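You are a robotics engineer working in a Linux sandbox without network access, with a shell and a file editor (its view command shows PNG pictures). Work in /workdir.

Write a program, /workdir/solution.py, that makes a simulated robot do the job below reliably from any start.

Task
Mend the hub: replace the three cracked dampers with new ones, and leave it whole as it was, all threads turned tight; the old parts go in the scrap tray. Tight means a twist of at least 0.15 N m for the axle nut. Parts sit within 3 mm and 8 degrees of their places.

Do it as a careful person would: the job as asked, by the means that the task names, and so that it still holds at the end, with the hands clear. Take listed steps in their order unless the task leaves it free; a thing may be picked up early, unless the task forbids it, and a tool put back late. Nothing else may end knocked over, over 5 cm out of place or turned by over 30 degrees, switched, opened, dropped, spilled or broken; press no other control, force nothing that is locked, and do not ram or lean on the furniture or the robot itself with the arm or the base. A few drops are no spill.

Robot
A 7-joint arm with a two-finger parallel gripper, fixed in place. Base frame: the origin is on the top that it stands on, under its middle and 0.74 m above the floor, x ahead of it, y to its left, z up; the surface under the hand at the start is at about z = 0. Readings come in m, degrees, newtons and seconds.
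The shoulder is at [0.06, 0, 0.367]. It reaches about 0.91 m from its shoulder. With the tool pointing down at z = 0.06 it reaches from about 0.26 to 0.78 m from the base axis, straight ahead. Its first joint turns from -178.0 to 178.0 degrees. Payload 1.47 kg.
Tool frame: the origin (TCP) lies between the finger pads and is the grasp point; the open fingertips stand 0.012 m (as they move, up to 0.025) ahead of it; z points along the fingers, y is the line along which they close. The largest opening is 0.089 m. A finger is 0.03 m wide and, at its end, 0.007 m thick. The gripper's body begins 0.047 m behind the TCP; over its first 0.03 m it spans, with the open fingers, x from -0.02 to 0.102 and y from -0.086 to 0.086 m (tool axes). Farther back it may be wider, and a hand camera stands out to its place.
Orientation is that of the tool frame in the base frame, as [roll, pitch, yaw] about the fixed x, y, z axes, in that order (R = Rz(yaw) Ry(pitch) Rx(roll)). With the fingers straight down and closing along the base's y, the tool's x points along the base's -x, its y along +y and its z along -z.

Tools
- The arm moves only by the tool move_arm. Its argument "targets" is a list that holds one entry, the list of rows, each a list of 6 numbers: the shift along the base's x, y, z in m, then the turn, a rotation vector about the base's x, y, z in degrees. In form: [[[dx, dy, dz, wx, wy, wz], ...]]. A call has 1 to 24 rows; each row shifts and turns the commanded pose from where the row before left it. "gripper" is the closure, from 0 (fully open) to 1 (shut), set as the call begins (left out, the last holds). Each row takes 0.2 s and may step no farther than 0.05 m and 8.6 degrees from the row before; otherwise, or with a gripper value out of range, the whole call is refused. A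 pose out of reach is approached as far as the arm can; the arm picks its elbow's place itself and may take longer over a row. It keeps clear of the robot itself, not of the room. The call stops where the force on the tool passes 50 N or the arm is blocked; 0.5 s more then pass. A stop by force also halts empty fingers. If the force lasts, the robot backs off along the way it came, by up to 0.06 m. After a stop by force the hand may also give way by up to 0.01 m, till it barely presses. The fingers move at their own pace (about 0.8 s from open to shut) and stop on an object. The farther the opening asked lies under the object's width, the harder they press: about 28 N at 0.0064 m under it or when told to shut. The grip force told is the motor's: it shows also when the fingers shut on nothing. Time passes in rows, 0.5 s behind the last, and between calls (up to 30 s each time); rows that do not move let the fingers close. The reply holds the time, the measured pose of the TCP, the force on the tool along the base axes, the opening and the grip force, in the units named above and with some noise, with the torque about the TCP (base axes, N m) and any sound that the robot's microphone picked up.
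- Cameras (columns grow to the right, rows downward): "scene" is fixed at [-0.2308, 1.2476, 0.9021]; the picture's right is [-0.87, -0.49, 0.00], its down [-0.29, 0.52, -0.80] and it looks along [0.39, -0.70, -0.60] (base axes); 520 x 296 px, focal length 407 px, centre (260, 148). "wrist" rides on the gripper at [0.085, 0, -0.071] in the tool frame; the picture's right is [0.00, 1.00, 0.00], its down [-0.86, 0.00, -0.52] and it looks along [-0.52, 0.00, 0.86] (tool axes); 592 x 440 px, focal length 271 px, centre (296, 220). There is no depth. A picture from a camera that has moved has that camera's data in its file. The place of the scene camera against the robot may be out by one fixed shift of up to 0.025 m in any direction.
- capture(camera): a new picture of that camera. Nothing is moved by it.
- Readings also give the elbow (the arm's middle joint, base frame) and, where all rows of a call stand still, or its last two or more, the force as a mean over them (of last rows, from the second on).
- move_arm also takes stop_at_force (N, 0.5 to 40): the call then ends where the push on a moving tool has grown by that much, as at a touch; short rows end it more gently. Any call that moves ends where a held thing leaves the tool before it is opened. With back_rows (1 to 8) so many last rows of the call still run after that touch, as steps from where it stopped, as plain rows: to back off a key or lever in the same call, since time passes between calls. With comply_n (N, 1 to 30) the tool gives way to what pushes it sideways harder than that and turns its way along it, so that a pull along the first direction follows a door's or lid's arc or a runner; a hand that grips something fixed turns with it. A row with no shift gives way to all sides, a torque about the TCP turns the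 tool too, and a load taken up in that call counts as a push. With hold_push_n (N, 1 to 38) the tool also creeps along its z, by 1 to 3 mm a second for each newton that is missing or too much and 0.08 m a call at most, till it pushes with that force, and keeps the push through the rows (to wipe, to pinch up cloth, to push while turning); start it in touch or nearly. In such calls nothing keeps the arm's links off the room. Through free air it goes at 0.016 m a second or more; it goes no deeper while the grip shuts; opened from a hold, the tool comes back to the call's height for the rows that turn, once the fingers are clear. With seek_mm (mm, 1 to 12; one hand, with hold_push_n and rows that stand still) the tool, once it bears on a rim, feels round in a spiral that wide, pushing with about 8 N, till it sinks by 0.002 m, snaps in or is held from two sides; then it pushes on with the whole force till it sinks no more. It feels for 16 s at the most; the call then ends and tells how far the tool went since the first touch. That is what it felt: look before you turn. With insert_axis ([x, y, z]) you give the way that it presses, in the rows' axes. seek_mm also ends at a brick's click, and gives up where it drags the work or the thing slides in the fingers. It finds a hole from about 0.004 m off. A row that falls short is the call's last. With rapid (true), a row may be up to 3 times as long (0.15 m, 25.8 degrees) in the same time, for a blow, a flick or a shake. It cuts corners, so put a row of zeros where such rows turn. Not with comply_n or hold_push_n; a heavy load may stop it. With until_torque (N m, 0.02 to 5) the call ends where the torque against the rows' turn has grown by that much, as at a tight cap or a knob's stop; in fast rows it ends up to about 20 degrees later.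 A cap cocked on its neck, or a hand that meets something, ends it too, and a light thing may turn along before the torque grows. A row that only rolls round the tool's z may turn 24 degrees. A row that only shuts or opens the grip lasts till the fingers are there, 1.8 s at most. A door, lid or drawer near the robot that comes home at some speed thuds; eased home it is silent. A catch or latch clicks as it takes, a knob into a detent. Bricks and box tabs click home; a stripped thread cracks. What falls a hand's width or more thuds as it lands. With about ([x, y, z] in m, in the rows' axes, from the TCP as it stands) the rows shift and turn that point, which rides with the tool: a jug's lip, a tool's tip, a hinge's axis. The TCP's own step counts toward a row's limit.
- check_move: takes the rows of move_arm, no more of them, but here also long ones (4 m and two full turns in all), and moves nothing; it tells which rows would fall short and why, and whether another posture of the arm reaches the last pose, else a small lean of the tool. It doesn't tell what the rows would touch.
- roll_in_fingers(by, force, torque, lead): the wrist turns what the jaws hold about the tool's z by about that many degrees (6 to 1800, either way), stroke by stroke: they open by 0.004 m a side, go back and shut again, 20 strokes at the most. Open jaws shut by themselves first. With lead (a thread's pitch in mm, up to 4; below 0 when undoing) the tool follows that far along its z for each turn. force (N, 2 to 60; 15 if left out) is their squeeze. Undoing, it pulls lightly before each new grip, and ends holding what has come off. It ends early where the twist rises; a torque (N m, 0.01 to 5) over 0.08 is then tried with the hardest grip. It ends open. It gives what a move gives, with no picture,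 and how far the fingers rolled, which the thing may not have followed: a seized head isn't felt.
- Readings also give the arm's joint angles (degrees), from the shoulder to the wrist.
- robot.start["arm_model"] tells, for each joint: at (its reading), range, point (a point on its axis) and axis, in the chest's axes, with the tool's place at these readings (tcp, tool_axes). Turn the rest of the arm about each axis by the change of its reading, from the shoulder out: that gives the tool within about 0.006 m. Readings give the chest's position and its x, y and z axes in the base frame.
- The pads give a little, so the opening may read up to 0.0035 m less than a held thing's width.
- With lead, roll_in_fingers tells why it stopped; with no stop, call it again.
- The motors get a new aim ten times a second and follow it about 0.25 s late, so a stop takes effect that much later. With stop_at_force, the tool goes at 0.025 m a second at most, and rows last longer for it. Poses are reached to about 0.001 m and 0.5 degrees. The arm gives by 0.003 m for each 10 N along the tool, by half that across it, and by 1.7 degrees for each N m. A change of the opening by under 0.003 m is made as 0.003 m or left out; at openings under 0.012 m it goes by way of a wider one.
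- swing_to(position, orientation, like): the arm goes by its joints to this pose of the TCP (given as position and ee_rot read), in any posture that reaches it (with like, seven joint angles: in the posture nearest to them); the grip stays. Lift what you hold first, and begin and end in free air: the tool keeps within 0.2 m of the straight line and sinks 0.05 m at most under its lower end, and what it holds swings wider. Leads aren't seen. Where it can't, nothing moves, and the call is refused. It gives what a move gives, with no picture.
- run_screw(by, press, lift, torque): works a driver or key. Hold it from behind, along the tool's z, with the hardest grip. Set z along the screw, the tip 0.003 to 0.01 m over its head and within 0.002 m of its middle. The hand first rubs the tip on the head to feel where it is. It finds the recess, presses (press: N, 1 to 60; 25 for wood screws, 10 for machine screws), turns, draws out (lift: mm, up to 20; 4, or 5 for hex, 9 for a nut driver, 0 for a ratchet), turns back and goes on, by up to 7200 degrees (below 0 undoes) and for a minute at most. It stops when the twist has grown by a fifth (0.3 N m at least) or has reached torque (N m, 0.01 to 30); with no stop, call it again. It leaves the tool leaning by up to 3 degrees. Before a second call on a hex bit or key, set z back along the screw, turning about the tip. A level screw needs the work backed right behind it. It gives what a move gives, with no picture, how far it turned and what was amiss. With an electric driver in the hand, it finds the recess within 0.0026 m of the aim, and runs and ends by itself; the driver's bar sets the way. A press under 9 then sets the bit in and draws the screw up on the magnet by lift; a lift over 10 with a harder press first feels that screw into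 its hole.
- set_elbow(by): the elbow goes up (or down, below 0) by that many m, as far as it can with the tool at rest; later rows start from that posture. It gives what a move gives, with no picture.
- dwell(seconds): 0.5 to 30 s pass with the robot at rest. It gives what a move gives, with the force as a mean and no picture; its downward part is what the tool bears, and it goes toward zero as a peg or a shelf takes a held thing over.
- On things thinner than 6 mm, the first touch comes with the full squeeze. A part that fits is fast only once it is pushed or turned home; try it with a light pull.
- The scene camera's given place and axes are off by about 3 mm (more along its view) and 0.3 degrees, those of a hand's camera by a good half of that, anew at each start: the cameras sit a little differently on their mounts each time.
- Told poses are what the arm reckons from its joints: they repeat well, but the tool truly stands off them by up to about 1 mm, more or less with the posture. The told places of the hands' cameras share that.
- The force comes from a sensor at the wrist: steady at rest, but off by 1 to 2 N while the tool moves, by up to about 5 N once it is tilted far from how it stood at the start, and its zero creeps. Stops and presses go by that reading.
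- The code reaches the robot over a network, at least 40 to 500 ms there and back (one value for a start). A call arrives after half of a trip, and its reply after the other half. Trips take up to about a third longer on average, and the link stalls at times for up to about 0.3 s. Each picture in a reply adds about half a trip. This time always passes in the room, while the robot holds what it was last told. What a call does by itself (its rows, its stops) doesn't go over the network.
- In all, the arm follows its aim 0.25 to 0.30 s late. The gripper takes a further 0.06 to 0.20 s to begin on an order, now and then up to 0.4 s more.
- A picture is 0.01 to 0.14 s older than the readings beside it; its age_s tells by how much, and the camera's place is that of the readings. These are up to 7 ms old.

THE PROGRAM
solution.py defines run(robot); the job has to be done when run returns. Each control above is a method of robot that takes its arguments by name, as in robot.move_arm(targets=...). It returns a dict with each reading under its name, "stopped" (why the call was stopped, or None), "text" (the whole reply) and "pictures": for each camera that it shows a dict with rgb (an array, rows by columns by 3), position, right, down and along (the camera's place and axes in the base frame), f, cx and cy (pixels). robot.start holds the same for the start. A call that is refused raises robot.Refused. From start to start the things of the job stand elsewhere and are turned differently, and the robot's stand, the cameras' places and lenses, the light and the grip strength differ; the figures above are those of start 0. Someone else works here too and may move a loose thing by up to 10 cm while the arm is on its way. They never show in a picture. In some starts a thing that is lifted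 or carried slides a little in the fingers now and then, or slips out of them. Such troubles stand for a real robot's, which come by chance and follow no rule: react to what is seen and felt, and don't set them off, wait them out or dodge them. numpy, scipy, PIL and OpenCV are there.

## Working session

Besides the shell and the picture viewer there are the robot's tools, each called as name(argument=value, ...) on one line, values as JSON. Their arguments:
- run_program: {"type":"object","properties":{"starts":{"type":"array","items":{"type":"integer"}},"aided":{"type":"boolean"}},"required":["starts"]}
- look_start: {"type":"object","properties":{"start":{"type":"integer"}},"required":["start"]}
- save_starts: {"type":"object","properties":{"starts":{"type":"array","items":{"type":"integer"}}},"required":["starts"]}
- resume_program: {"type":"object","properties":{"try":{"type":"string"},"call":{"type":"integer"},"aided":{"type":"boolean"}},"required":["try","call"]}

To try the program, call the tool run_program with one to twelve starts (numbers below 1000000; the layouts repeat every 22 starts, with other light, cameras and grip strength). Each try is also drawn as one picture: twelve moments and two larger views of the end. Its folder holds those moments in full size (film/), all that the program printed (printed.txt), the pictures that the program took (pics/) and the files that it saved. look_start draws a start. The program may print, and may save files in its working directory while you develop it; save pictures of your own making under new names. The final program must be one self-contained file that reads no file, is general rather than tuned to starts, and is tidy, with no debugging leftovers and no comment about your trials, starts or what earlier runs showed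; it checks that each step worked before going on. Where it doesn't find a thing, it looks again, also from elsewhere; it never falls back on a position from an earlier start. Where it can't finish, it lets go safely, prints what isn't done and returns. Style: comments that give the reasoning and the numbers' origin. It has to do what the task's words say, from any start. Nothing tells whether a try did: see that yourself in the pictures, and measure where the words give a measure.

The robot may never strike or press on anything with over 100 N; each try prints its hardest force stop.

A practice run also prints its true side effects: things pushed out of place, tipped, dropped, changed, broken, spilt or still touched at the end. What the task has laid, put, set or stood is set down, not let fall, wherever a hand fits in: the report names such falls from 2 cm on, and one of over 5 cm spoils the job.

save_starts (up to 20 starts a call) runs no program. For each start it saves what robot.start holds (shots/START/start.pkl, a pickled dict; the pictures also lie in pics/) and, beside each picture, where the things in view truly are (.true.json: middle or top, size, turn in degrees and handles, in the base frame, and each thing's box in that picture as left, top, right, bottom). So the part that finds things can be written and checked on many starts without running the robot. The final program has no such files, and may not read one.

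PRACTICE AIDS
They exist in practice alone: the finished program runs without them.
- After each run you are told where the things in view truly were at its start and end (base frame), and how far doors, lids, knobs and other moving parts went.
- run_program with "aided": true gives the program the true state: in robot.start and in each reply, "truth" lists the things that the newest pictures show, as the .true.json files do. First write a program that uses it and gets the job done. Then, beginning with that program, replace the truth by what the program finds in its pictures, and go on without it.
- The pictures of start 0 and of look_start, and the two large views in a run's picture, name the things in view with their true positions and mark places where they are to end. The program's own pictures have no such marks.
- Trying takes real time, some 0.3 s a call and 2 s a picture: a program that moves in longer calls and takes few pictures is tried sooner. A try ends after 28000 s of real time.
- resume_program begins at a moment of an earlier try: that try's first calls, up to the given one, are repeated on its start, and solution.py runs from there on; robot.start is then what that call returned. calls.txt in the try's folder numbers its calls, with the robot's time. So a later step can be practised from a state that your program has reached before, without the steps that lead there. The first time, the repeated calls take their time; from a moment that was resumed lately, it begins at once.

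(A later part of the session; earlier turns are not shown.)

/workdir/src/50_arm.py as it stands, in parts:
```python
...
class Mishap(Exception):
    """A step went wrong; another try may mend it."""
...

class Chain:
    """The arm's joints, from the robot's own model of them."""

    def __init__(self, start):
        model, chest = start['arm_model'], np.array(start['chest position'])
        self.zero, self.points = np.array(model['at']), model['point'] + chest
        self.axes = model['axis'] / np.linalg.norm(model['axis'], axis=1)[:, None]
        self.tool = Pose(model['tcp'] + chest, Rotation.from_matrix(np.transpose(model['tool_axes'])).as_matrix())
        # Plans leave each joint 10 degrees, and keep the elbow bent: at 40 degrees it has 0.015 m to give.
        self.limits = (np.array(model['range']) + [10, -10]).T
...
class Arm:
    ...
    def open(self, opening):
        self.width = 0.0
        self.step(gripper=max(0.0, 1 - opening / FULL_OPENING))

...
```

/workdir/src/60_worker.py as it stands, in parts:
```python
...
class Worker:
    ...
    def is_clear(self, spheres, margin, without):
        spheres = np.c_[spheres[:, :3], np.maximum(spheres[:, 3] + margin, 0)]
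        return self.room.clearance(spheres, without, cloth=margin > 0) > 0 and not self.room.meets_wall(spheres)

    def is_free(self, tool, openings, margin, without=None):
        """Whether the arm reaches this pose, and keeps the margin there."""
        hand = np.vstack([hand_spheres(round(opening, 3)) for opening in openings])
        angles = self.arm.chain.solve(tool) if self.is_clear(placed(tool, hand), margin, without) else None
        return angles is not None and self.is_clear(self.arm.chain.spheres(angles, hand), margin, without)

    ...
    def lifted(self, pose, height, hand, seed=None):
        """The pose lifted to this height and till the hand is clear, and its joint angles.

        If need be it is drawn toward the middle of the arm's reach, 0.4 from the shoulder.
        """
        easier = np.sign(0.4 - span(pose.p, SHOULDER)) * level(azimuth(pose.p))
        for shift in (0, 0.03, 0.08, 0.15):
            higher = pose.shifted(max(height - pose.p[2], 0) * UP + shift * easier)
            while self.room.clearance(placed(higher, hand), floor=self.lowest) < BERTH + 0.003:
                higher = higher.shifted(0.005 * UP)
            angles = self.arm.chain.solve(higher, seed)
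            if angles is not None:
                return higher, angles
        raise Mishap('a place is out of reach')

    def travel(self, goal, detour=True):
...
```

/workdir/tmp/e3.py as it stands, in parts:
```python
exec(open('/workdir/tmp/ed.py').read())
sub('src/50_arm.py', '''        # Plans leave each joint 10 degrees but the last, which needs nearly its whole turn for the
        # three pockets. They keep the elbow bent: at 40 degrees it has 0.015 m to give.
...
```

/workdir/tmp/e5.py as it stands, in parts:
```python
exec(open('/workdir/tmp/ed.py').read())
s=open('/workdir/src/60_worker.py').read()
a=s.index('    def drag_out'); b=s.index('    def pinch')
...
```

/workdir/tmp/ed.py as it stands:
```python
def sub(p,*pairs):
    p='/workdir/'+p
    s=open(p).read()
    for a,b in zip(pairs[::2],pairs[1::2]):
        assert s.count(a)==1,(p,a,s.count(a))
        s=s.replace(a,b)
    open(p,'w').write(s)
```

```bash
cd /workdir && cat > tmp/e1.py <<'EOF'
exec(open('/workdir/tmp/ed.py').read())
sub('src/50_arm.py','''class Chain:
''','''def is_plain(angles):
    """Whether there is such a posture, and its elbow is up: with the elbow far round, the arm is in its own way."""
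    return angles is not None and abs(angles[2]) < 50


class Chain:
''')
sub('src/60_worker.py',"return angles is not None and self.is_clear(","return is_plain(angles) and self.is_clear(")
sub('src/60_worker.py','''        for shift in (0, 0.03, 0.08, 0.15):
''','''        odd = None
        for shift in (0, 0.03, 0.08, 0.15):
''')
sub('src/60_worker.py','''            if angles is not None:
                return higher, angles
        raise Mishap('a place is out of reach')
''','''            if is_plain(angles):
                return higher, angles
            if angles is not None and not odd:
                odd = higher, angles
        if not odd:
            raise Mishap('a place is out of reach')
        return odd
''')
EOF
python3 tmp/e1.py; ./build.sh; (timeout 280 python3 tmp/dry.py 0 "[1]" | cut -c1-120) & timeout 560 python3 tmp/dry.py 0.2 "[2]"; wait
```

```text
1984 solution.py
0 200 ok 59s grasps 18 maxh 0.16 j3 6 00000 DROP spacer t180 z96; DROP cracked damper t0 z5; DROP cracked damper t90 z19; DROP cracked damper t0 z36; DROP new damper t0 z0
2 202 ok 11s grasps 14 maxh 0.16 j3 66 01100 
4 204 ok 33s grasps 22 maxh 0.16 j3 37 1100001 DROP cracked damper t0 z0; DROP cracked damper t0 z60; DROP cracked damper t0 z36; DROP cracked damper t0 z5; DROP new damper t0 z60; DROP spacer t90 z11
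5 205 ok 16s grasps 18 maxh 0.16 j3 12 001111 DROP sprocket t0 z0; DROP new damper t0 z10; DROP new damper t0 z0; DROP sprocket t0 z0; DROP sprocket t0 z100
6 206 ok 14s grasps 15 maxh 0.16 j3 12 000 DROP cracked damper t0 z5; DROP axle nut t0 z86
7 207 ok 4s grasps 12 maxh 0.16 j3 0 010 
8 208 ok 15s grasps 18 maxh 0.16 j3 34 01100101 DROP new damper t0 z0; DROP spacer t0 z80
9 209 ok 16s grasps 14 maxh 0.25 j3 52 100 DROP sprocket t0 z60; DROP cracked damper t90 z74
0 100 ok 8s grasps 13 maxh 0.16 j3 1 0000 
2 102 ok 10s grasps 14 maxh 0.16 j3 66 01100 
4 104 ok 14s grasps 14 maxh 0.16 j3 3 11001 
5 105 ok 16s grasps 14 maxh 0.16 j3 1 00111 
6 106 ok 4s grasps 12 maxh 0.16 j3 0 000 
7 107 ok 5s grasps 12 maxh 0.16 j3 0 010 
8 108 ok 13s grasps 15 maxh 0.16 j3 34 011101 
9 109 ok 14s grasps 12 maxh 0.16 j3 6 010 
10 110 ok 15s grasps 13 maxh 0.16 j3 39 0010 
11 111 ok 9s grasps 12 maxh 0.16 j3 49 001 
12 112 ok 8s grasps 13 maxh 0.16 j3 2 0000 
13 113 ok 6s grasps 12 maxh 0.16 j3 0 101 
14 114 ok 10s grasps 13 maxh 0.16 j3 6 0011 
15 115 ok 13s grasps 14 maxh 0.16 j3 7 00001 
16 116 ok 8s grasps 13 maxh 0.16 j3 2 0011 
18 118 ok 15s grasps 13 maxh 0.16 j3 2 0000 
19 119 ok 18s grasps 14 maxh 0.16 j3 15 00000 
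10 210 ok 23s grasps 18 maxh 0.16 j3 60 00001110 DROP cracked damper t0 z5; DROP new damper t90 z79; DROP new damper t90 z14
11 211 ok 28s grasps 19 maxh 0.16 j3 49 0000010011 DROP new damper t0 z10; DROP new damper t0 z60; DROP new damper t90 z79
12 212 ok 14s grasps 15 maxh 0.16 j3 39 0000 DROP cracked damper t90 z79; DROP axle nut t0 z0
13 213 ok 6s grasps 13 maxh 0.16 j3 4 1000 DROP new damper t0 z10
14 214 ok 32s grasps 18 maxh 0.24 j3 68 0010100 DROP spacer t90 z11; DROP new damper t0 z0; DROP new damper t90 z19; DROP axle nut t0 z80
15 215 ok 45s grasps 25 maxh 0.32 j3 135 0000010 DROP axle nut t180 z14; DROP new damper t0 z60; DROP new damper t0 z0; DROP axle nut t180 z14; DROP axle nut t0 z80; DROP axle nut t105 z93
16 216 ok 23s grasps 24 maxh 0.16 j3 32 0000000011111 DROP new damper t0 z0; DROP new damper t90 z14; DROP new damper t90 z19; DROP new damper t0 z0; DROP new damper t0 z60; DROP sprocket t0 z10; DROP axle nut t0 z0
18 218 ok 17s grasps 14 maxh 0.16 j3 3 0000 DROP cracked damper t0 z60
19 219 ok 40s grasps 19 maxh 0.16 j3 47 000001 DROP cracked damper t90 z79; DROP cracked damper t0 z0; DROP cracked damper t90 z23; DROP new damper t180 z84; DROP axle nut t0 z80
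```

```bash
cd /workdir && (timeout 420 python3 tmp/dry.py 0.25 "[3,4]" > tmp/fz1.txt &  timeout 420 python3 tmp/dry.py 0.25 "[5,6]" > tmp/fz2.txt; wait); cat tmp/fz1.txt tmp/fz2.txt | wc -l; cat tmp/fz1.txt tmp/fz2.txt | grep -E "FAIL|[0-9]:[a-z]|IK" | cut -c1-330
```

```text
19
2 302 ok 83s grasps 25 maxh 0.16 j3 91 00011001100 DROP cracked damper t0 z0; 9:the fingers cannot get at the cracked da; DROP cracked damper t0 z0; DROP cracked damper t0 z60; DROP new damper t0 z10; DROP new damper t90 z74; DROP new damper t90 z14; DROP spacer t180 z24
```

```bash
cd /workdir && cut -c1-40 tmp/fz1.txt | tr '\n' ';'; echo; cut -c1-40 tmp/fz2.txt | tr '\n' ';'; nproc; ps aux --sort=-%cpu | head -4 | cut -c1-150
```

```text
0 300 ok 8s grasps 13 maxh 0.16 j3 1 000;2 302 ok 83s grasps 25 maxh 0.16 j3 91 0;4 304 ok 41s grasps 24 maxh 0.16 j3 62 1;5 305 ok 42s grasps 24 maxh 0.16 j3 14 0;6 306 ok 93s grasps 20 maxh 0.16 j3 20 0;7 307 ok 9s grasps 14 maxh 0.17 j3 5 010;8 308 ok 22s grasps 19 maxh 0.16 j3 34 0;
0 500 ok 49s grasps 23 maxh 0.16 j3 69 0;2 502 ok 23s grasps 21 maxh 0.20 j3 34 0;4 504 ok 53s grasps 26 maxh 0.16 j3 86 1;5 505 ok 44s grasps 17 maxh 0.16 j3 29 0;6 506 ok 13s grasps 17 maxh 0.16 j3 64 0;7 507 ok 12s grasps 17 maxh 0.16 j3 29 0;8 508 ok 23s grasps 22 maxh 0.16 j3 34 0;9 509 ok 29s grasps 18 maxh 0.16 j3 41 1;10 510 ok 36s grasps 22 maxh 0.22 j3 60 ;11 511 ok 14s grasps 16 maxh 0.16 j3 57 ;12 512 ok 9s grasps 14 maxh 0.16 j3 3 00;13 513 ok 16s grasps 15 maxh 0.16 j3 27 ;2
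USER       PID %CPU %MEM    VSZ   RSS TTY      STAT START   TIME COMMAND
root      3486  0.5  0.0      0     0 ?        I    07:37   3:21 [kdamond.0]
root         1  0.2  0.3  66380 14020 ?        S<Ll 05:32   2:13 /process_api --firecracker-init --addr 0.0.0.0:2024 --max-ws-buffer-size 32768 --bloc
```

run_program(starts=[49,55,57,58], aided=true)

```text
start 49: the program ran to its end; ended at 0 s after 0 calls; force stops 0; side effects: none; picture: runs/035_start49/film.png
truly, at the start (base frame, m): rear hub middle [0.363, 0.488, 0.066], turned -69.0 degrees; rear sprocket middle [0.363, 0.488, 0.077], turned 21.0 degrees; spacer collar middle [0.363, 0.488, 0.106], turned -69.0 degrees; new damper middle [0.295, 0.785, 0.021], turned -105.0 degrees; new damper middle [0.331, 0.618, 0.021], turned 138.0 degrees; new damper middle [0.24, 0.707, 0.021], turned 155.0 degrees; axle nut middle [0.363, 0.488, 0.12], turned -69.0 degrees; hub scrap top [0.275, 0.258, 0.004], turned -89.0 degrees; scrap tray middle [0.275, 0.258, 0.018], turned -89.0 degrees
truly, at the end (base frame, m): rear hub middle [0.363, 0.488, 0.066], turned -69.0 degrees; rear sprocket middle [0.363, 0.488, 0.077], turned 21.0 degrees; spacer collar middle [0.363, 0.488, 0.106], turned -69.0 degrees; new damper middle [0.295, 0.785, 0.021], turned -105.0 degrees; new damper middle [0.331, 0.618, 0.021], turned 138.0 degrees; new damper middle [0.24, 0.707, 0.021], turned 155.0 degrees; axle nut middle [0.363, 0.488, 0.12], turned -69.0 degrees; hub scrap top [0.275, 0.258, 0.004], turned -89.0 degrees; scrap tray middle [0.275, 0.258, 0.018], turned -89.0 degrees
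y", line 774, in gaps
    return np.min([thing.gaps(points) for thing in self.things if thing.known and thing is not without], axis=0)
           ~~~~~~^^^^^^^^^^^^^^^^^^^^^^^^^^^^^^^^^^^^^^^^^^^^^^^^^^^^^^^^^^^^^^^^^^^^^^^^^^^^^^^^^^^^^^^^^^^^^^^
    return _wrapreduction(a, np.minimum, 'min', axis, None, out,
                          keepdims=keepdims, initial=initial, where=where)
    return ufunc.reduce(obj, axis, dtype, out, **passkwargs)
           ~~~~~~~~~~~~^^^^^^^^^^^^^^^^^^^^^^^^^^^^^^^^^^^^^
ValueError: zero-size array to reduction operation minimum which has no identity

start 55: the program ran to its end; ended at 0 s after 0 calls; force stops 0; side effects: none; picture: runs/035_start55/film.png
truly, at the start (base frame, m): rear hub middle [0.26, 0.338, 0.066], turned -95.0 degrees; rear sprocket middle [0.26, 0.338, 0.077], turned -5.0 degrees; spacer collar middle [0.26, 0.338, 0.106], turned -95.0 degrees; new damper middle [0.244, 0.556, 0.021], turned 117.0 degrees; new damper middle [0.23, 0.627, 0.021], turned 53.0 degrees; new damper middle [0.297, 0.486, 0.021], turned -178.0 degrees; axle nut middle [0.26, 0.338, 0.12], turned -95.0 degrees; hub scrap top [0.209, 0.143, 0.004], turned -93.0 degrees; parts board middle [0.243, 0.566, 0.005], turned -83.0 degrees; leaflet middle [0.513, 0.331, 0.133], turned -88.0 degrees; scrap tray middle [0.209, 0.143, 0.018], turned -93.0 degrees
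truly, at the end (base frame, m): rear hub middle [0.26, 0.338, 0.066], turned -95.0 degrees; rear sprocket middle [0.26, 0.338, 0.077], turned -5.0 degrees; spacer collar middle [0.26, 0.338, 0.106], turned -95.0 degrees; new damper middle [0.244, 0.556, 0.021], turned 117.0 degrees; new damper middle [0.23, 0.627, 0.021], turned 53.0 degrees; new damper middle [0.297, 0.486, 0.021], turned -178.0 degrees; axle nut middle [0.26, 0.338, 0.12], turned -95.0 degrees; hub scrap top [0.209, 0.143, 0.004], turned -93.0 degrees; parts board middle [0.243, 0.566, 0.005], turned -83.0 degrees; leaflet middle [0.513, 0.331, 0.133], turned -88.0 degrees; scrap tray middle [0.209, 0.143, 0.018], turned -93.0 degrees
y", line 774, in gaps
    return np.min([thing.gaps(points) for thing in self.things if thing.known and thing is not without], axis=0)
           ~~~~~~^^^^^^^^^^^^^^^^^^^^^^^^^^^^^^^^^^^^^^^^^^^^^^^^^^^^^^^^^^^^^^^^^^^^^^^^^^^^^^^^^^^^^^^^^^^^^^^
    return _wrapreduction(a, np.minimum, 'min', axis, None, out,
                          keepdims=keepdims, initial=initial, where=where)
    return ufunc.reduce(obj, axis, dtype, out, **passkwargs)
           ~~~~~~~~~~~~^^^^^^^^^^^^^^^^^^^^^^^^^^^^^^^^^^^^^
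ValueError: zero-size array to reduction operation minimum which has no identity

start 57: the program ran to its end; ended at 0 s after 0 calls; force stops 0; side effects: none; picture: runs/035_start57/film.png
truly, at the start (base frame, m): rear hub middle [0.136, 0.567, 0.066], turned -112.0 degrees; rear sprocket middle [0.136, 0.567, 0.077], turned -22.0 degrees; spacer collar middle [0.136, 0.567, 0.106], turned -112.0 degrees; new damper middle [0.457, 0.469, 0.021], turned 92.0 degrees; new damper middle [0.387, 0.502, 0.021], turned 78.0 degrees; new damper middle [0.343, 0.594, 0.021], turned -89.0 degrees; axle nut middle [0.136, 0.567, 0.12], turned -112.0 degrees; hub scrap top [0.087, 0.286, 0.004], turned -159.0 degrees
truly, at the end (base frame, m): rear hub middle [0.136, 0.567, 0.066], turned -112.0 degrees; rear sprocket middle [0.136, 0.567, 0.077], turned -22.0 degrees; spacer collar middle [0.136, 0.567, 0.106], turned -112.0 degrees; new damper middle [0.457, 0.469, 0.021], turned 92.0 degrees; new damper middle [0.387, 0.502, 0.021], turned 78.0 degrees; new damper middle [0.343, 0.594, 0.021], turned -89.0 degrees; axle nut middle [0.136, 0.567, 0.12], turned -112.0 degrees; hub scrap top [0.087, 0.286, 0.004], turned -159.0 degrees
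y", line 774, in gaps
    return np.min([thing.gaps(points) for thing in self.things if thing.known and thing is not without], axis=0)
           ~~~~~~^^^^^^^^^^^^^^^^^^^^^^^^^^^^^^^^^^^^^^^^^^^^^^^^^^^^^^^^^^^^^^^^^^^^^^^^^^^^^^^^^^^^^^^^^^^^^^^
    return _wrapreduction(a, np.minimum, 'min', axis, None, out,
                          keepdims=keepdims, initial=initial, where=where)
    return ufunc.reduce(obj, axis, dtype, out, **passkwargs)
           ~~~~~~~~~~~~^^^^^^^^^^^^^^^^^^^^^^^^^^^^^^^^^^^^^
ValueError: zero-size array to reduction operation minimum which has no identity

start 58: the program ran to its end; ended at 0 s after 0 calls; force stops 0; side effects: none; picture: runs/035_start58/film.png
truly, at the start (base frame, m): rear hub middle [0.24, 0.481, 0.066], turned -65.0 degrees; rear sprocket middle [0.24, 0.481, 0.077], turned 25.0 degrees; spacer collar middle [0.24, 0.481, 0.106], turned -65.0 degrees; new damper middle [0.299, 0.655, 0.021], turned -122.0 degrees; new damper middle [0.279, 0.727, 0.021], turned 132.0 degrees; new damper middle [0.398, 0.62, 0.02], turned 173.0 degrees; axle nut middle [0.24, 0.481, 0.12], turned -65.0 degrees; hub scrap top [0.273, 0.265, 0.004], turned -91.0 degrees
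truly, at the end (base frame, m): rear hub middle [0.24, 0.481, 0.066], turned -65.0 degrees; rear sprocket middle [0.24, 0.481, 0.077], turned 25.0 degrees; spacer collar middle [0.24, 0.481, 0.106], turned -65.0 degrees; new damper middle [0.299, 0.655, 0.021], turned -122.0 degrees; new damper middle [0.279, 0.727, 0.021], turned 132.0 degrees; new damper middle [0.398, 0.62, 0.02], turned 173.0 degrees; axle nut middle [0.24, 0.481, 0.12], turned -65.0 degrees; hub scrap top [0.273, 0.265, 0.004], turned -91.0 degrees
y", line 774, in gaps
    return np.min([thing.gaps(points) for thing in self.things if thing.known and thing is not without], axis=0)
           ~~~~~~^^^^^^^^^^^^^^^^^^^^^^^^^^^^^^^^^^^^^^^^^^^^^^^^^^^^^^^^^^^^^^^^^^^^^^^^^^^^^^^^^^^^^^^^^^^^^^^
    return _wrapreduction(a, np.minimum, 'min', axis, None, out,
                          keepdims=keepdims, initial=initial, where=where)
    return ufunc.reduce(obj, axis, dtype, out, **passkwargs)
           ~~~~~~~~~~~~^^^^^^^^^^^^^^^^^^^^^^^^^^^^^^^^^^^^^
ValueError: zero-size array to reduction operation minimum which has no identity
```

```bash
cd /workdir && cat src/40_room.py
```

```text
# ---------------------------------------------------------------------------------------------
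# The room, as far as the arm has to keep clear of it.

SHOULDER = np.array([0.06, 0.0, 0.0])
# The robot's own plate, which overhangs the bench, its column, and the mast behind it.
STAND_BLOCKS = [block((-0.145, -0.125, 0), (0.145, 0.23, 0.102)), block((-0.02, -0.08, 0), (0.14, 0.08, 0.42), 0.08),
                block((-0.14, 0.15, 0), (-0.08, 0.21, 1.2), 0.03)]
HUB_BLOCKS = [post(0.08, 0, 0.008), post(0.066, 0, 0.05), post(0.058, 0, 0.06), post(0.006, 0, AXLE_TOP)]
BOARD_BLOCKS = [block((-0.112, -0.112, 0), (0.112, 0.112, BOARD_TOP))]
TRAY_BLOCKS = ([block((-0.1, -0.08, 0), (0.1, 0.08, TRAY_FLOOR))]
               + [block((x, -0.081, 0), (x + 0.006, 0.081, TRAY_RIM)) for x in (-0.101, 0.095)]
               + [block((-0.101, y, 0), (0.101, y + 0.006, TRAY_RIM)) for y in (-0.081, 0.075)])
LEAFLET_BLOCKS = [block((-0.22, -0.008, 0), (0.22, 0.04, 0.315), R=turn([1, 0, 0], -30)),
                  block((-0.22, 0.12, 0), (0.22, 0.21, 0.265))]
CLOTH_TOP = 0.055


def azimuth(point):
    return heading_of(point - SHOULDER)


def span(points, point):
    """The level distance."""
    return np.linalg.norm((np.asarray(points) - point)[..., :2], axis=-1)


class Thing:
    """Something that takes up room. While it is not `known`, its pose only says where to look first."""

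    def __init__(self, blocks, pose, known=True):
        self.blocks, self.pose, self.known = blocks, pose, known

    def gaps(self, points):
        """The distance from each point to it, below 0 inside."""
        local, gaps = self.pose.inverse() @ points, np.inf
        for frame, half, rounding in self.blocks:
            x, y, z = (np.abs((local - frame.p) @ frame.R) - half + [rounding, rounding, 0]).T
            across = np.hypot(np.maximum(x, 0), np.maximum(y, 0)) + np.minimum(np.maximum(x, y), 0) - rounding
            gaps = np.minimum(gaps, np.hypot(np.maximum(across, 0), np.maximum(z, 0)) + np.minimum(np.maximum(across, z), 0))
        return gaps


class Part(Thing):
    """A thing that is handled. `fitted` tells that it sits in the hub or on its axle."""

    def __init__(self, kind):
        super().__init__(kind.blocks, Pose(), known=False)
        self.kind, self.fitted = kind, False
        self.fallen = False  # it got where it is by slipping out of the jaws
        self.doubts = []  # where it seemed to be since it was last in hand, but could not be made out or taken

    @property
    def middle(self):
        return self.pose @ self.kind.middle

    @property
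    def may_stay(self):
        """What has fallen into its place may lie badly: it is set down anew, unless it cannot be got at."""
        return not self.fallen or len(self.doubts) > 3

    def doubt(self):
        """Have the part looked for anew."""
        self.known = self.fitted = False
        self.doubts.append(self.middle)

    def doubts_at(self, place):
        return sum(span(place, other) < 0.005 for other in self.doubts)


class Room:
    """The things found so far, and maps of the bench in square cells."""

    CELL, CORNER = 0.005, -0.95

    def __init__(self):
        self.stand, self.leaflet = Thing(STAND_BLOCKS, Pose()), Thing(LEAFLET_BLOCKS, Pose(), False)
        self.things = [self.stand, self.leaflet]
        lines = np.arange(self.CORNER, 1.0, self.CELL)
        self.cells = np.dstack([*np.meshgrid(lines, lines), np.zeros((len(lines),) * 2)])
        self.bare = np.zeros(self.cells.shape[:2], bool)
        self.to_cloth = self.to_edge = np.ones(self.bare.shape)

    def add(self, thing):
        self.things.append(thing)
        return thing

    def parts(self):
        """The parts whose places are known."""
        return [thing for thing in self.things if thing.known and isinstance(thing, Part)]

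    def lookup(self, grid, points):
        index = np.clip(np.round((points[..., :2] - self.CORNER) / self.CELL).astype(int), 0, len(grid) - 1)
        return grid[index[..., 1], index[..., 0]]

    def depth_in(self, mask):
        """How far each cell lies inside the mask."""
        return cv2.distanceTransform(mask.astype(np.uint8), cv2.DIST_L2, 5) * self.CELL

    def map_bench(self, views):
        """A cell is bare if any view shows blue there, and under the yellow cloth if all that see it agree."""
        def count(masks, height):
            return sum(v.sample(m.astype(np.float32), v.project(self.cells + height * UP)) > 0.5 for v, m in zip(views, masks))

        blue = (count([colour_mask(v, 'blue') for v in views], 0) > 0) | self.bare
        blue = cv2.morphologyEx(blue.astype(np.uint8), cv2.MORPH_CLOSE, np.ones((3, 3)))
        _, labels, stats, _ = cv2.connectedComponentsWithStats(blue)
        if len(stats) > 1:
            hull = cv2.convexHull(cv2.findNonZero((labels == 1 + stats[1:, 4].argmax()).astype(np.uint8)))
            self.to_edge = self.depth_in(cv2.fillConvexPoly(np.zeros_like(blue), hull, 1))
            self.bare = (blue > 0) & (self.to_edge > 0)
        yellow, seen = count([colour_mask(v, 'gold') for v in views], 0.015), count([v.usable for v in views], 0.015)
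        # Patches under 0.03 m across are the nut and the bolts.
        cloth = cv2.morphologyEx(((yellow > 0) & (yellow >= seen)).astype(np.uint8), cv2.MORPH_OPEN, np.ones((6, 6)))
        self.to_cloth = self.depth_in(cloth == 0)

    def gaps(self, points, without=None):
        """The distance from each point to the nearest thing on the bench."""
        return np.min([thing.gaps(points) for thing in self.things if thing.known and thing is not without], axis=0)

    def solid(self, points):
        """Which of the points are in the bench or in a thing that is big enough to bear a part."""
        big = [t for t in self.things if t.known and (not isinstance(t, Part) or t.kind is SPROCKET)]
        return np.min([points[:, 2]] + [thing.gaps(points) for thing in big], axis=0) < 1e-6

    def clearance(self, spheres, without=None, floor=0.0, cloth=True):
        """The least gap between these spheres (x, y, z, radius) and anything else."""
        points = spheres[:, :3]
        gaps = np.minimum(self.gaps(points, without), points[:, 2] - floor)
        if cloth:
            gaps = np.minimum(gaps, np.maximum(self.lookup(self.to_cloth, points), points[:, 2] - CLOTH_TOP))
        return (gaps - spheres[:, 3]).min()

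    def meets_wall(self, spheres):
        """Whether any sphere stands out over the bench's edge behind the leaflet, where the wall is."""
        behind = (self.leaflet.pose.inverse() @ spheres[:, :3])[:, 1] > 0.1
        return (behind & (self.lookup(self.to_edge, spheres) <= spheres[:, 3])).any()

    def floor(self, place):
        """The height of what a part at this place would lie on."""
        heights = np.arange(0, 0.1, 0.0005)
        return heights[self.solid(np.array([(place[0], place[1], z) for z in heights]))].max()

    def sighted(self, eye, place, height):
        """Where a part seen toward `place` has its middle, `height` over what bears it; None off the bench."""
        ray = (place - eye) / (eye[2] - place[2])
        points = eye + ray * np.append(np.arange(0, eye[2], 0.002), eye[2])[:, None]
        hit = points[self.solid(points).argmax()]
        aloft = hit[2] > 0.03 and min(thing.gaps(hit[None])[0] for thing in (self.stand, self.leaflet)) < 0.015
        return hit - ray * height if self.lookup(self.to_edge, hit) > 0 and not aloft else None

    def free_places(self, radius, near, shunned):
        """Bare places in easy reach for a part of this radius, each with a cost, best first.

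        Best is close to `near`, with room for the hand, and well off the `shunned` points and the bench's edge.
        The arc round the shoulder that leads there should miss the leaflet, or the part has to be carried high.
        """
        places = self.cells[::3, ::3].reshape(-1, 3)
        places = places[(np.abs(span(places, SHOULDER) - 0.48) < 0.17) & self.lookup(self.bare, places)]
        gaps = [self.gaps(places + z * UP) for z in (0.003, 0.025)] + [self.lookup(self.depth_in(self.bare), places)]
        room = np.min(gaps, axis=0) - radius
        start, ends = ((points - SHOULDER) @ [1, 1j, 0] for points in (near, places))
        arcs = [start * (ends / start) ** share for share in (0.25, 0.5, 0.75, 1)]
        passing = np.min([self.leaflet.gaps(SHOULDER + np.c_[z.real, z.imag, 0 * z.real] + 0.1 * UP) for z in arcs], axis=0)
        costs = (span(places, near) + 4 * np.maximum(0.045 - room, 0) + 3 * np.maximum(0.13 - passing, 0)
                 + 3 * np.maximum(0.14 - self.lookup(self.to_edge, places), 0)
                 + sum(2 * np.maximum(0.145 + radius - span(places, point), 0) for point in shunned))
        return [(costs[i], places[i]) for i in np.argsort(costs) if room[i] > 0.012]
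```

```bash
cd /workdir && cat src/50_arm.py
```

```text
# ---------------------------------------------------------------------------------------------
# The arm.

FULL_OPENING = 0.089
ROW_GRAIN = np.repeat([0.0001, 0.1], 3)


class Mishap(Exception):
    """A step went wrong; another try may mend it."""


def pointing_down(heading, pitch=0.0):
    """The tool's axes with the camera on this side; `pitch` swings the fingers toward that side."""
    return turn(UP, heading) @ turn([0, 1, 0], -pitch) @ np.diag([1.0, -1.0, -1.0])


def backed_off(tool, distance):
    return tool.shifted(-distance * tool.R[:, 2])


def placed(pose, spheres):
    return np.c_[pose @ spheres[:, :3], spheres[:, 3]]


def filled(low, high, spacing, radius):
    """Spheres all through a box."""
    xs, ys, zs = (np.linspace(a, b, 2 + int(abs(b - a) / spacing)) for a, b in zip(low, high))
    return [(x, y, z, radius) for x in xs for y in ys for z in zs]


@functools.lru_cache
def hand_spheres(opening):
    """The hand in the tool's frame: points on the pads, small spheres on the links, the palm, the body and the camera."""
    rows = []
    for i, corners in enumerate(finger_boxes(opening)):
        # The pads' points are close enough for the tray's wall not to pass between them.
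        rows += filled(*corners, *((0.0055, 0) if i < 2 else (0.025, 0.005)))
    rows += [(0, y, -0.067, 0.02) for y in (-0.02, 0.02)] + [(0, 0, z, 0.048) for z in (-0.12, -0.15, -0.19, -0.24)]
    rows += [(0.083, y, -0.072, 0.026) for y in (-0.025, 0, 0.025)] + [(0.065, 0, -0.11, 0.035)]
    return np.array(rows)


def is_plain(angles):
    """Whether there is such a posture, and its elbow is up: with the elbow far round, the arm is in its own way."""
    return angles is not None and abs(angles[2]) < 50


class Chain:
    """The arm's joints, from the robot's own model of them."""

    def __init__(self, start):
        model, chest = start['arm_model'], np.array(start['chest position'])
        self.zero, self.points = np.array(model['at']), model['point'] + chest
        self.axes = model['axis'] / np.linalg.norm(model['axis'], axis=1)[:, None]
        self.tool = Pose(model['tcp'] + chest, Rotation.from_matrix(np.transpose(model['tool_axes'])).as_matrix())
        # Plans leave each joint 10 degrees, and keep the elbow bent: at 40 degrees it has 0.015 m to give.
        self.limits = (np.array(model['range']) + [10, -10]).T
        self.limits[0, 3] = 40

    def forward(self, angles):
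        """The tool's pose, and a point on and the direction of each joint's axis."""
        R, shift, points, axes = np.eye(3), np.zeros(3), [], []
        for point, axis, angle in zip(self.points, self.axes, np.radians(angles - self.zero)):
            points.append(R @ point + shift)
            axes.append(R @ axis)
            R = R @ cv2.Rodrigues(axis * angle)[0]
            shift = points[-1] - R @ point
        return Pose(shift, R) @ self.tool, np.array(points), np.array(axes)

    def solve(self, pose, seed=None):
        """Joint angles for a tool pose, or None. Without a seed: the plain posture, elbow up."""
        if seed is None:
            toward = azimuth(backed_off(pose, 0.2).p)
            seed = [toward, 20, 0, 110, 0, 50, wrap(toward - pose.yaw)]
        angles = np.clip(seed, *self.limits)
        for _ in range(30):
            tool, points, axes = self.forward(angles)
            # A radian counts as 0.3 m.
            error = np.r_[pose.p - tool.p, 0.3 * cv2.Rodrigues(pose.R @ tool.R.T)[0].ravel()]
            if np.linalg.norm(error) < 3e-4:
                return angles
            slopes = np.vstack([np.cross(axes, tool.p - points).T, 0.3 * axes.T])
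            for _ in range(2):
                step = np.degrees(slopes.T @ np.linalg.solve(slopes @ slopes.T + 1e-4 * np.eye(6), error))
                slopes[:, np.where(step > 0, angles >= self.limits[1], angles <= self.limits[0])] = 0
            angles = np.clip(angles + step / max(1, np.abs(step).max() / 25), *self.limits)
        return None

    def spheres(self, angles, hand):
        """The hand, the forearm, and the elbow's motor, which stands out to the right, at these angles."""
        tool, points, axes = self.forward(angles)
        arm = np.vstack([np.linspace(points[5], points[3], 6), points[3] - 0.06 * axes[3]])
        return np.vstack([placed(tool, hand), np.c_[arm, np.full(7, 0.06)]])


class Arm:
    """The robot's calls. `pose` is the measured pose; `aim` the commanded one, from which the rows count."""

    def __init__(self, robot):
        self.robot, self.chain = robot, Chain(robot.start)
        self.width = 0.0  # of what the jaws hold
        self.note(robot.start, None)

    def note(self, reply, aim):
        self.reply, self.opening, self.joints = reply, reply['grip_width'], np.array(reply['joint angles'])
        self.pose = Pose(reply['position'], Rotation.from_euler('xyz', reply['ee_rot'], degrees=True).as_matrix())
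        # The robot drops an aim that it cannot get to, and takes up the measured pose.
        self.aim = aim if aim and np.linalg.norm(aim.p - self.pose.p) < 0.006 else self.pose
        if self.width and (self.opening < max(self.width - 0.006, 0.014) or reply['finger_force'] < 5):
            self.width = 0.0
            raise Mishap('the part slipped')

    def step(self, shift=(0, 0, 0), rotation=(0, 0, 0), pace=0.04, turn_pace=8.0, **options):
        """Move by a shift and a turn, so far a row at the most. Tells whether the move was stopped."""
        count = max(1, int(np.ceil(max(np.linalg.norm(shift) / pace, np.linalg.norm(rotation) / turn_pace) - 1e-6)))
        # The robot rounds each row, so the way is marked out on its grain: then the errors do not add up.
        marks = np.round(np.linspace(0, np.r_[shift, rotation], count + 1) / ROW_GRAIN) * ROW_GRAIN
        for done in range(0, count, 24):
            rows = np.diff(marks[done:done + 25], axis=0).round(4)
            reply = self.robot.move_arm(targets=[rows.tolist()], **options)
            way = rows.sum(0) * np.repeat([1, np.pi / 180], 3)
            if not reply['stopped']:
                self.note(reply, self.aim.nudged(way))
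                continue
            # After a touch the aim lies on the rows' line, as far along as the tool got.
            share = (reply['position'] - self.aim.p) @ way[:3] / max(way[:3] @ way[:3], 1e-9)
            self.note(reply, self.aim.nudged(share * way) if 'stop_at_force' in options else None)
            return True
        return False

    def toward(self, goal, pace=0.04, **options):
        return self.step(goal.p - self.aim.p, rotation_vector(goal.R @ self.aim.R.T), pace, **options)

    def glide(self, goal, pace=0.04, **options):
        """Go straight to a pose that is expected to be free."""
        if self.toward(goal, pace, **options) or np.linalg.norm(goal.p - self.pose.p) > 0.006:
            raise Mishap('the hand was held up on its way')

    def swing(self, goal, angles, may_halve=True):
        """Go to a pose by the joints. Tells whether the robot found a way."""
        orientation = Rotation.from_matrix(goal.R).as_euler('xyz', degrees=True)
        try:
            reply = self.robot.swing_to(position=goal.p.tolist(), orientation=orientation.tolist(), like=angles.tolist())
        except self.robot.Refused:
            # The robot refuses a way that sags, as it does between unlike postures: prop up its middle.
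            half = (self.joints + angles) / 2
            middle = self.chain.forward(half)[0]
            middle.p[2] = max(middle.p[2], self.aim.p[2], goal.p[2])
            half = self.chain.solve(middle, half)
            return may_halve and half is not None and self.swing(middle, half, False) and self.swing(goal, angles, False)
        self.note(reply, goal)
        if reply['stopped']:
            raise Mishap('the arm was held up on its way')
        return True

    def open(self, opening):
        self.width = 0.0
        self.step(gripper=max(0.0, 1 - opening / FULL_OPENING))

    def shut(self):
        """Shut the jaws; gives the width of what they hold, 0 if nothing or just the axle (0.012; parts are 0.016 up)."""
        self.step(gripper=1.0)
        self.width = self.opening if self.opening > 0.014 else 0.0
        return self.width

    def load(self):
        """The upward force on the tool, as a mean at rest."""
        self.note(self.robot.dwell(seconds=0.5), self.aim)
        return self.reply['mean force'][2]

    def picture(self):
        # A picture is up to 0.14 s older than the pose that is told with it: let the arm come to rest.
        time.sleep(0.3)
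        return self.robot.capture(camera='wrist')['pictures']['wrist']
```

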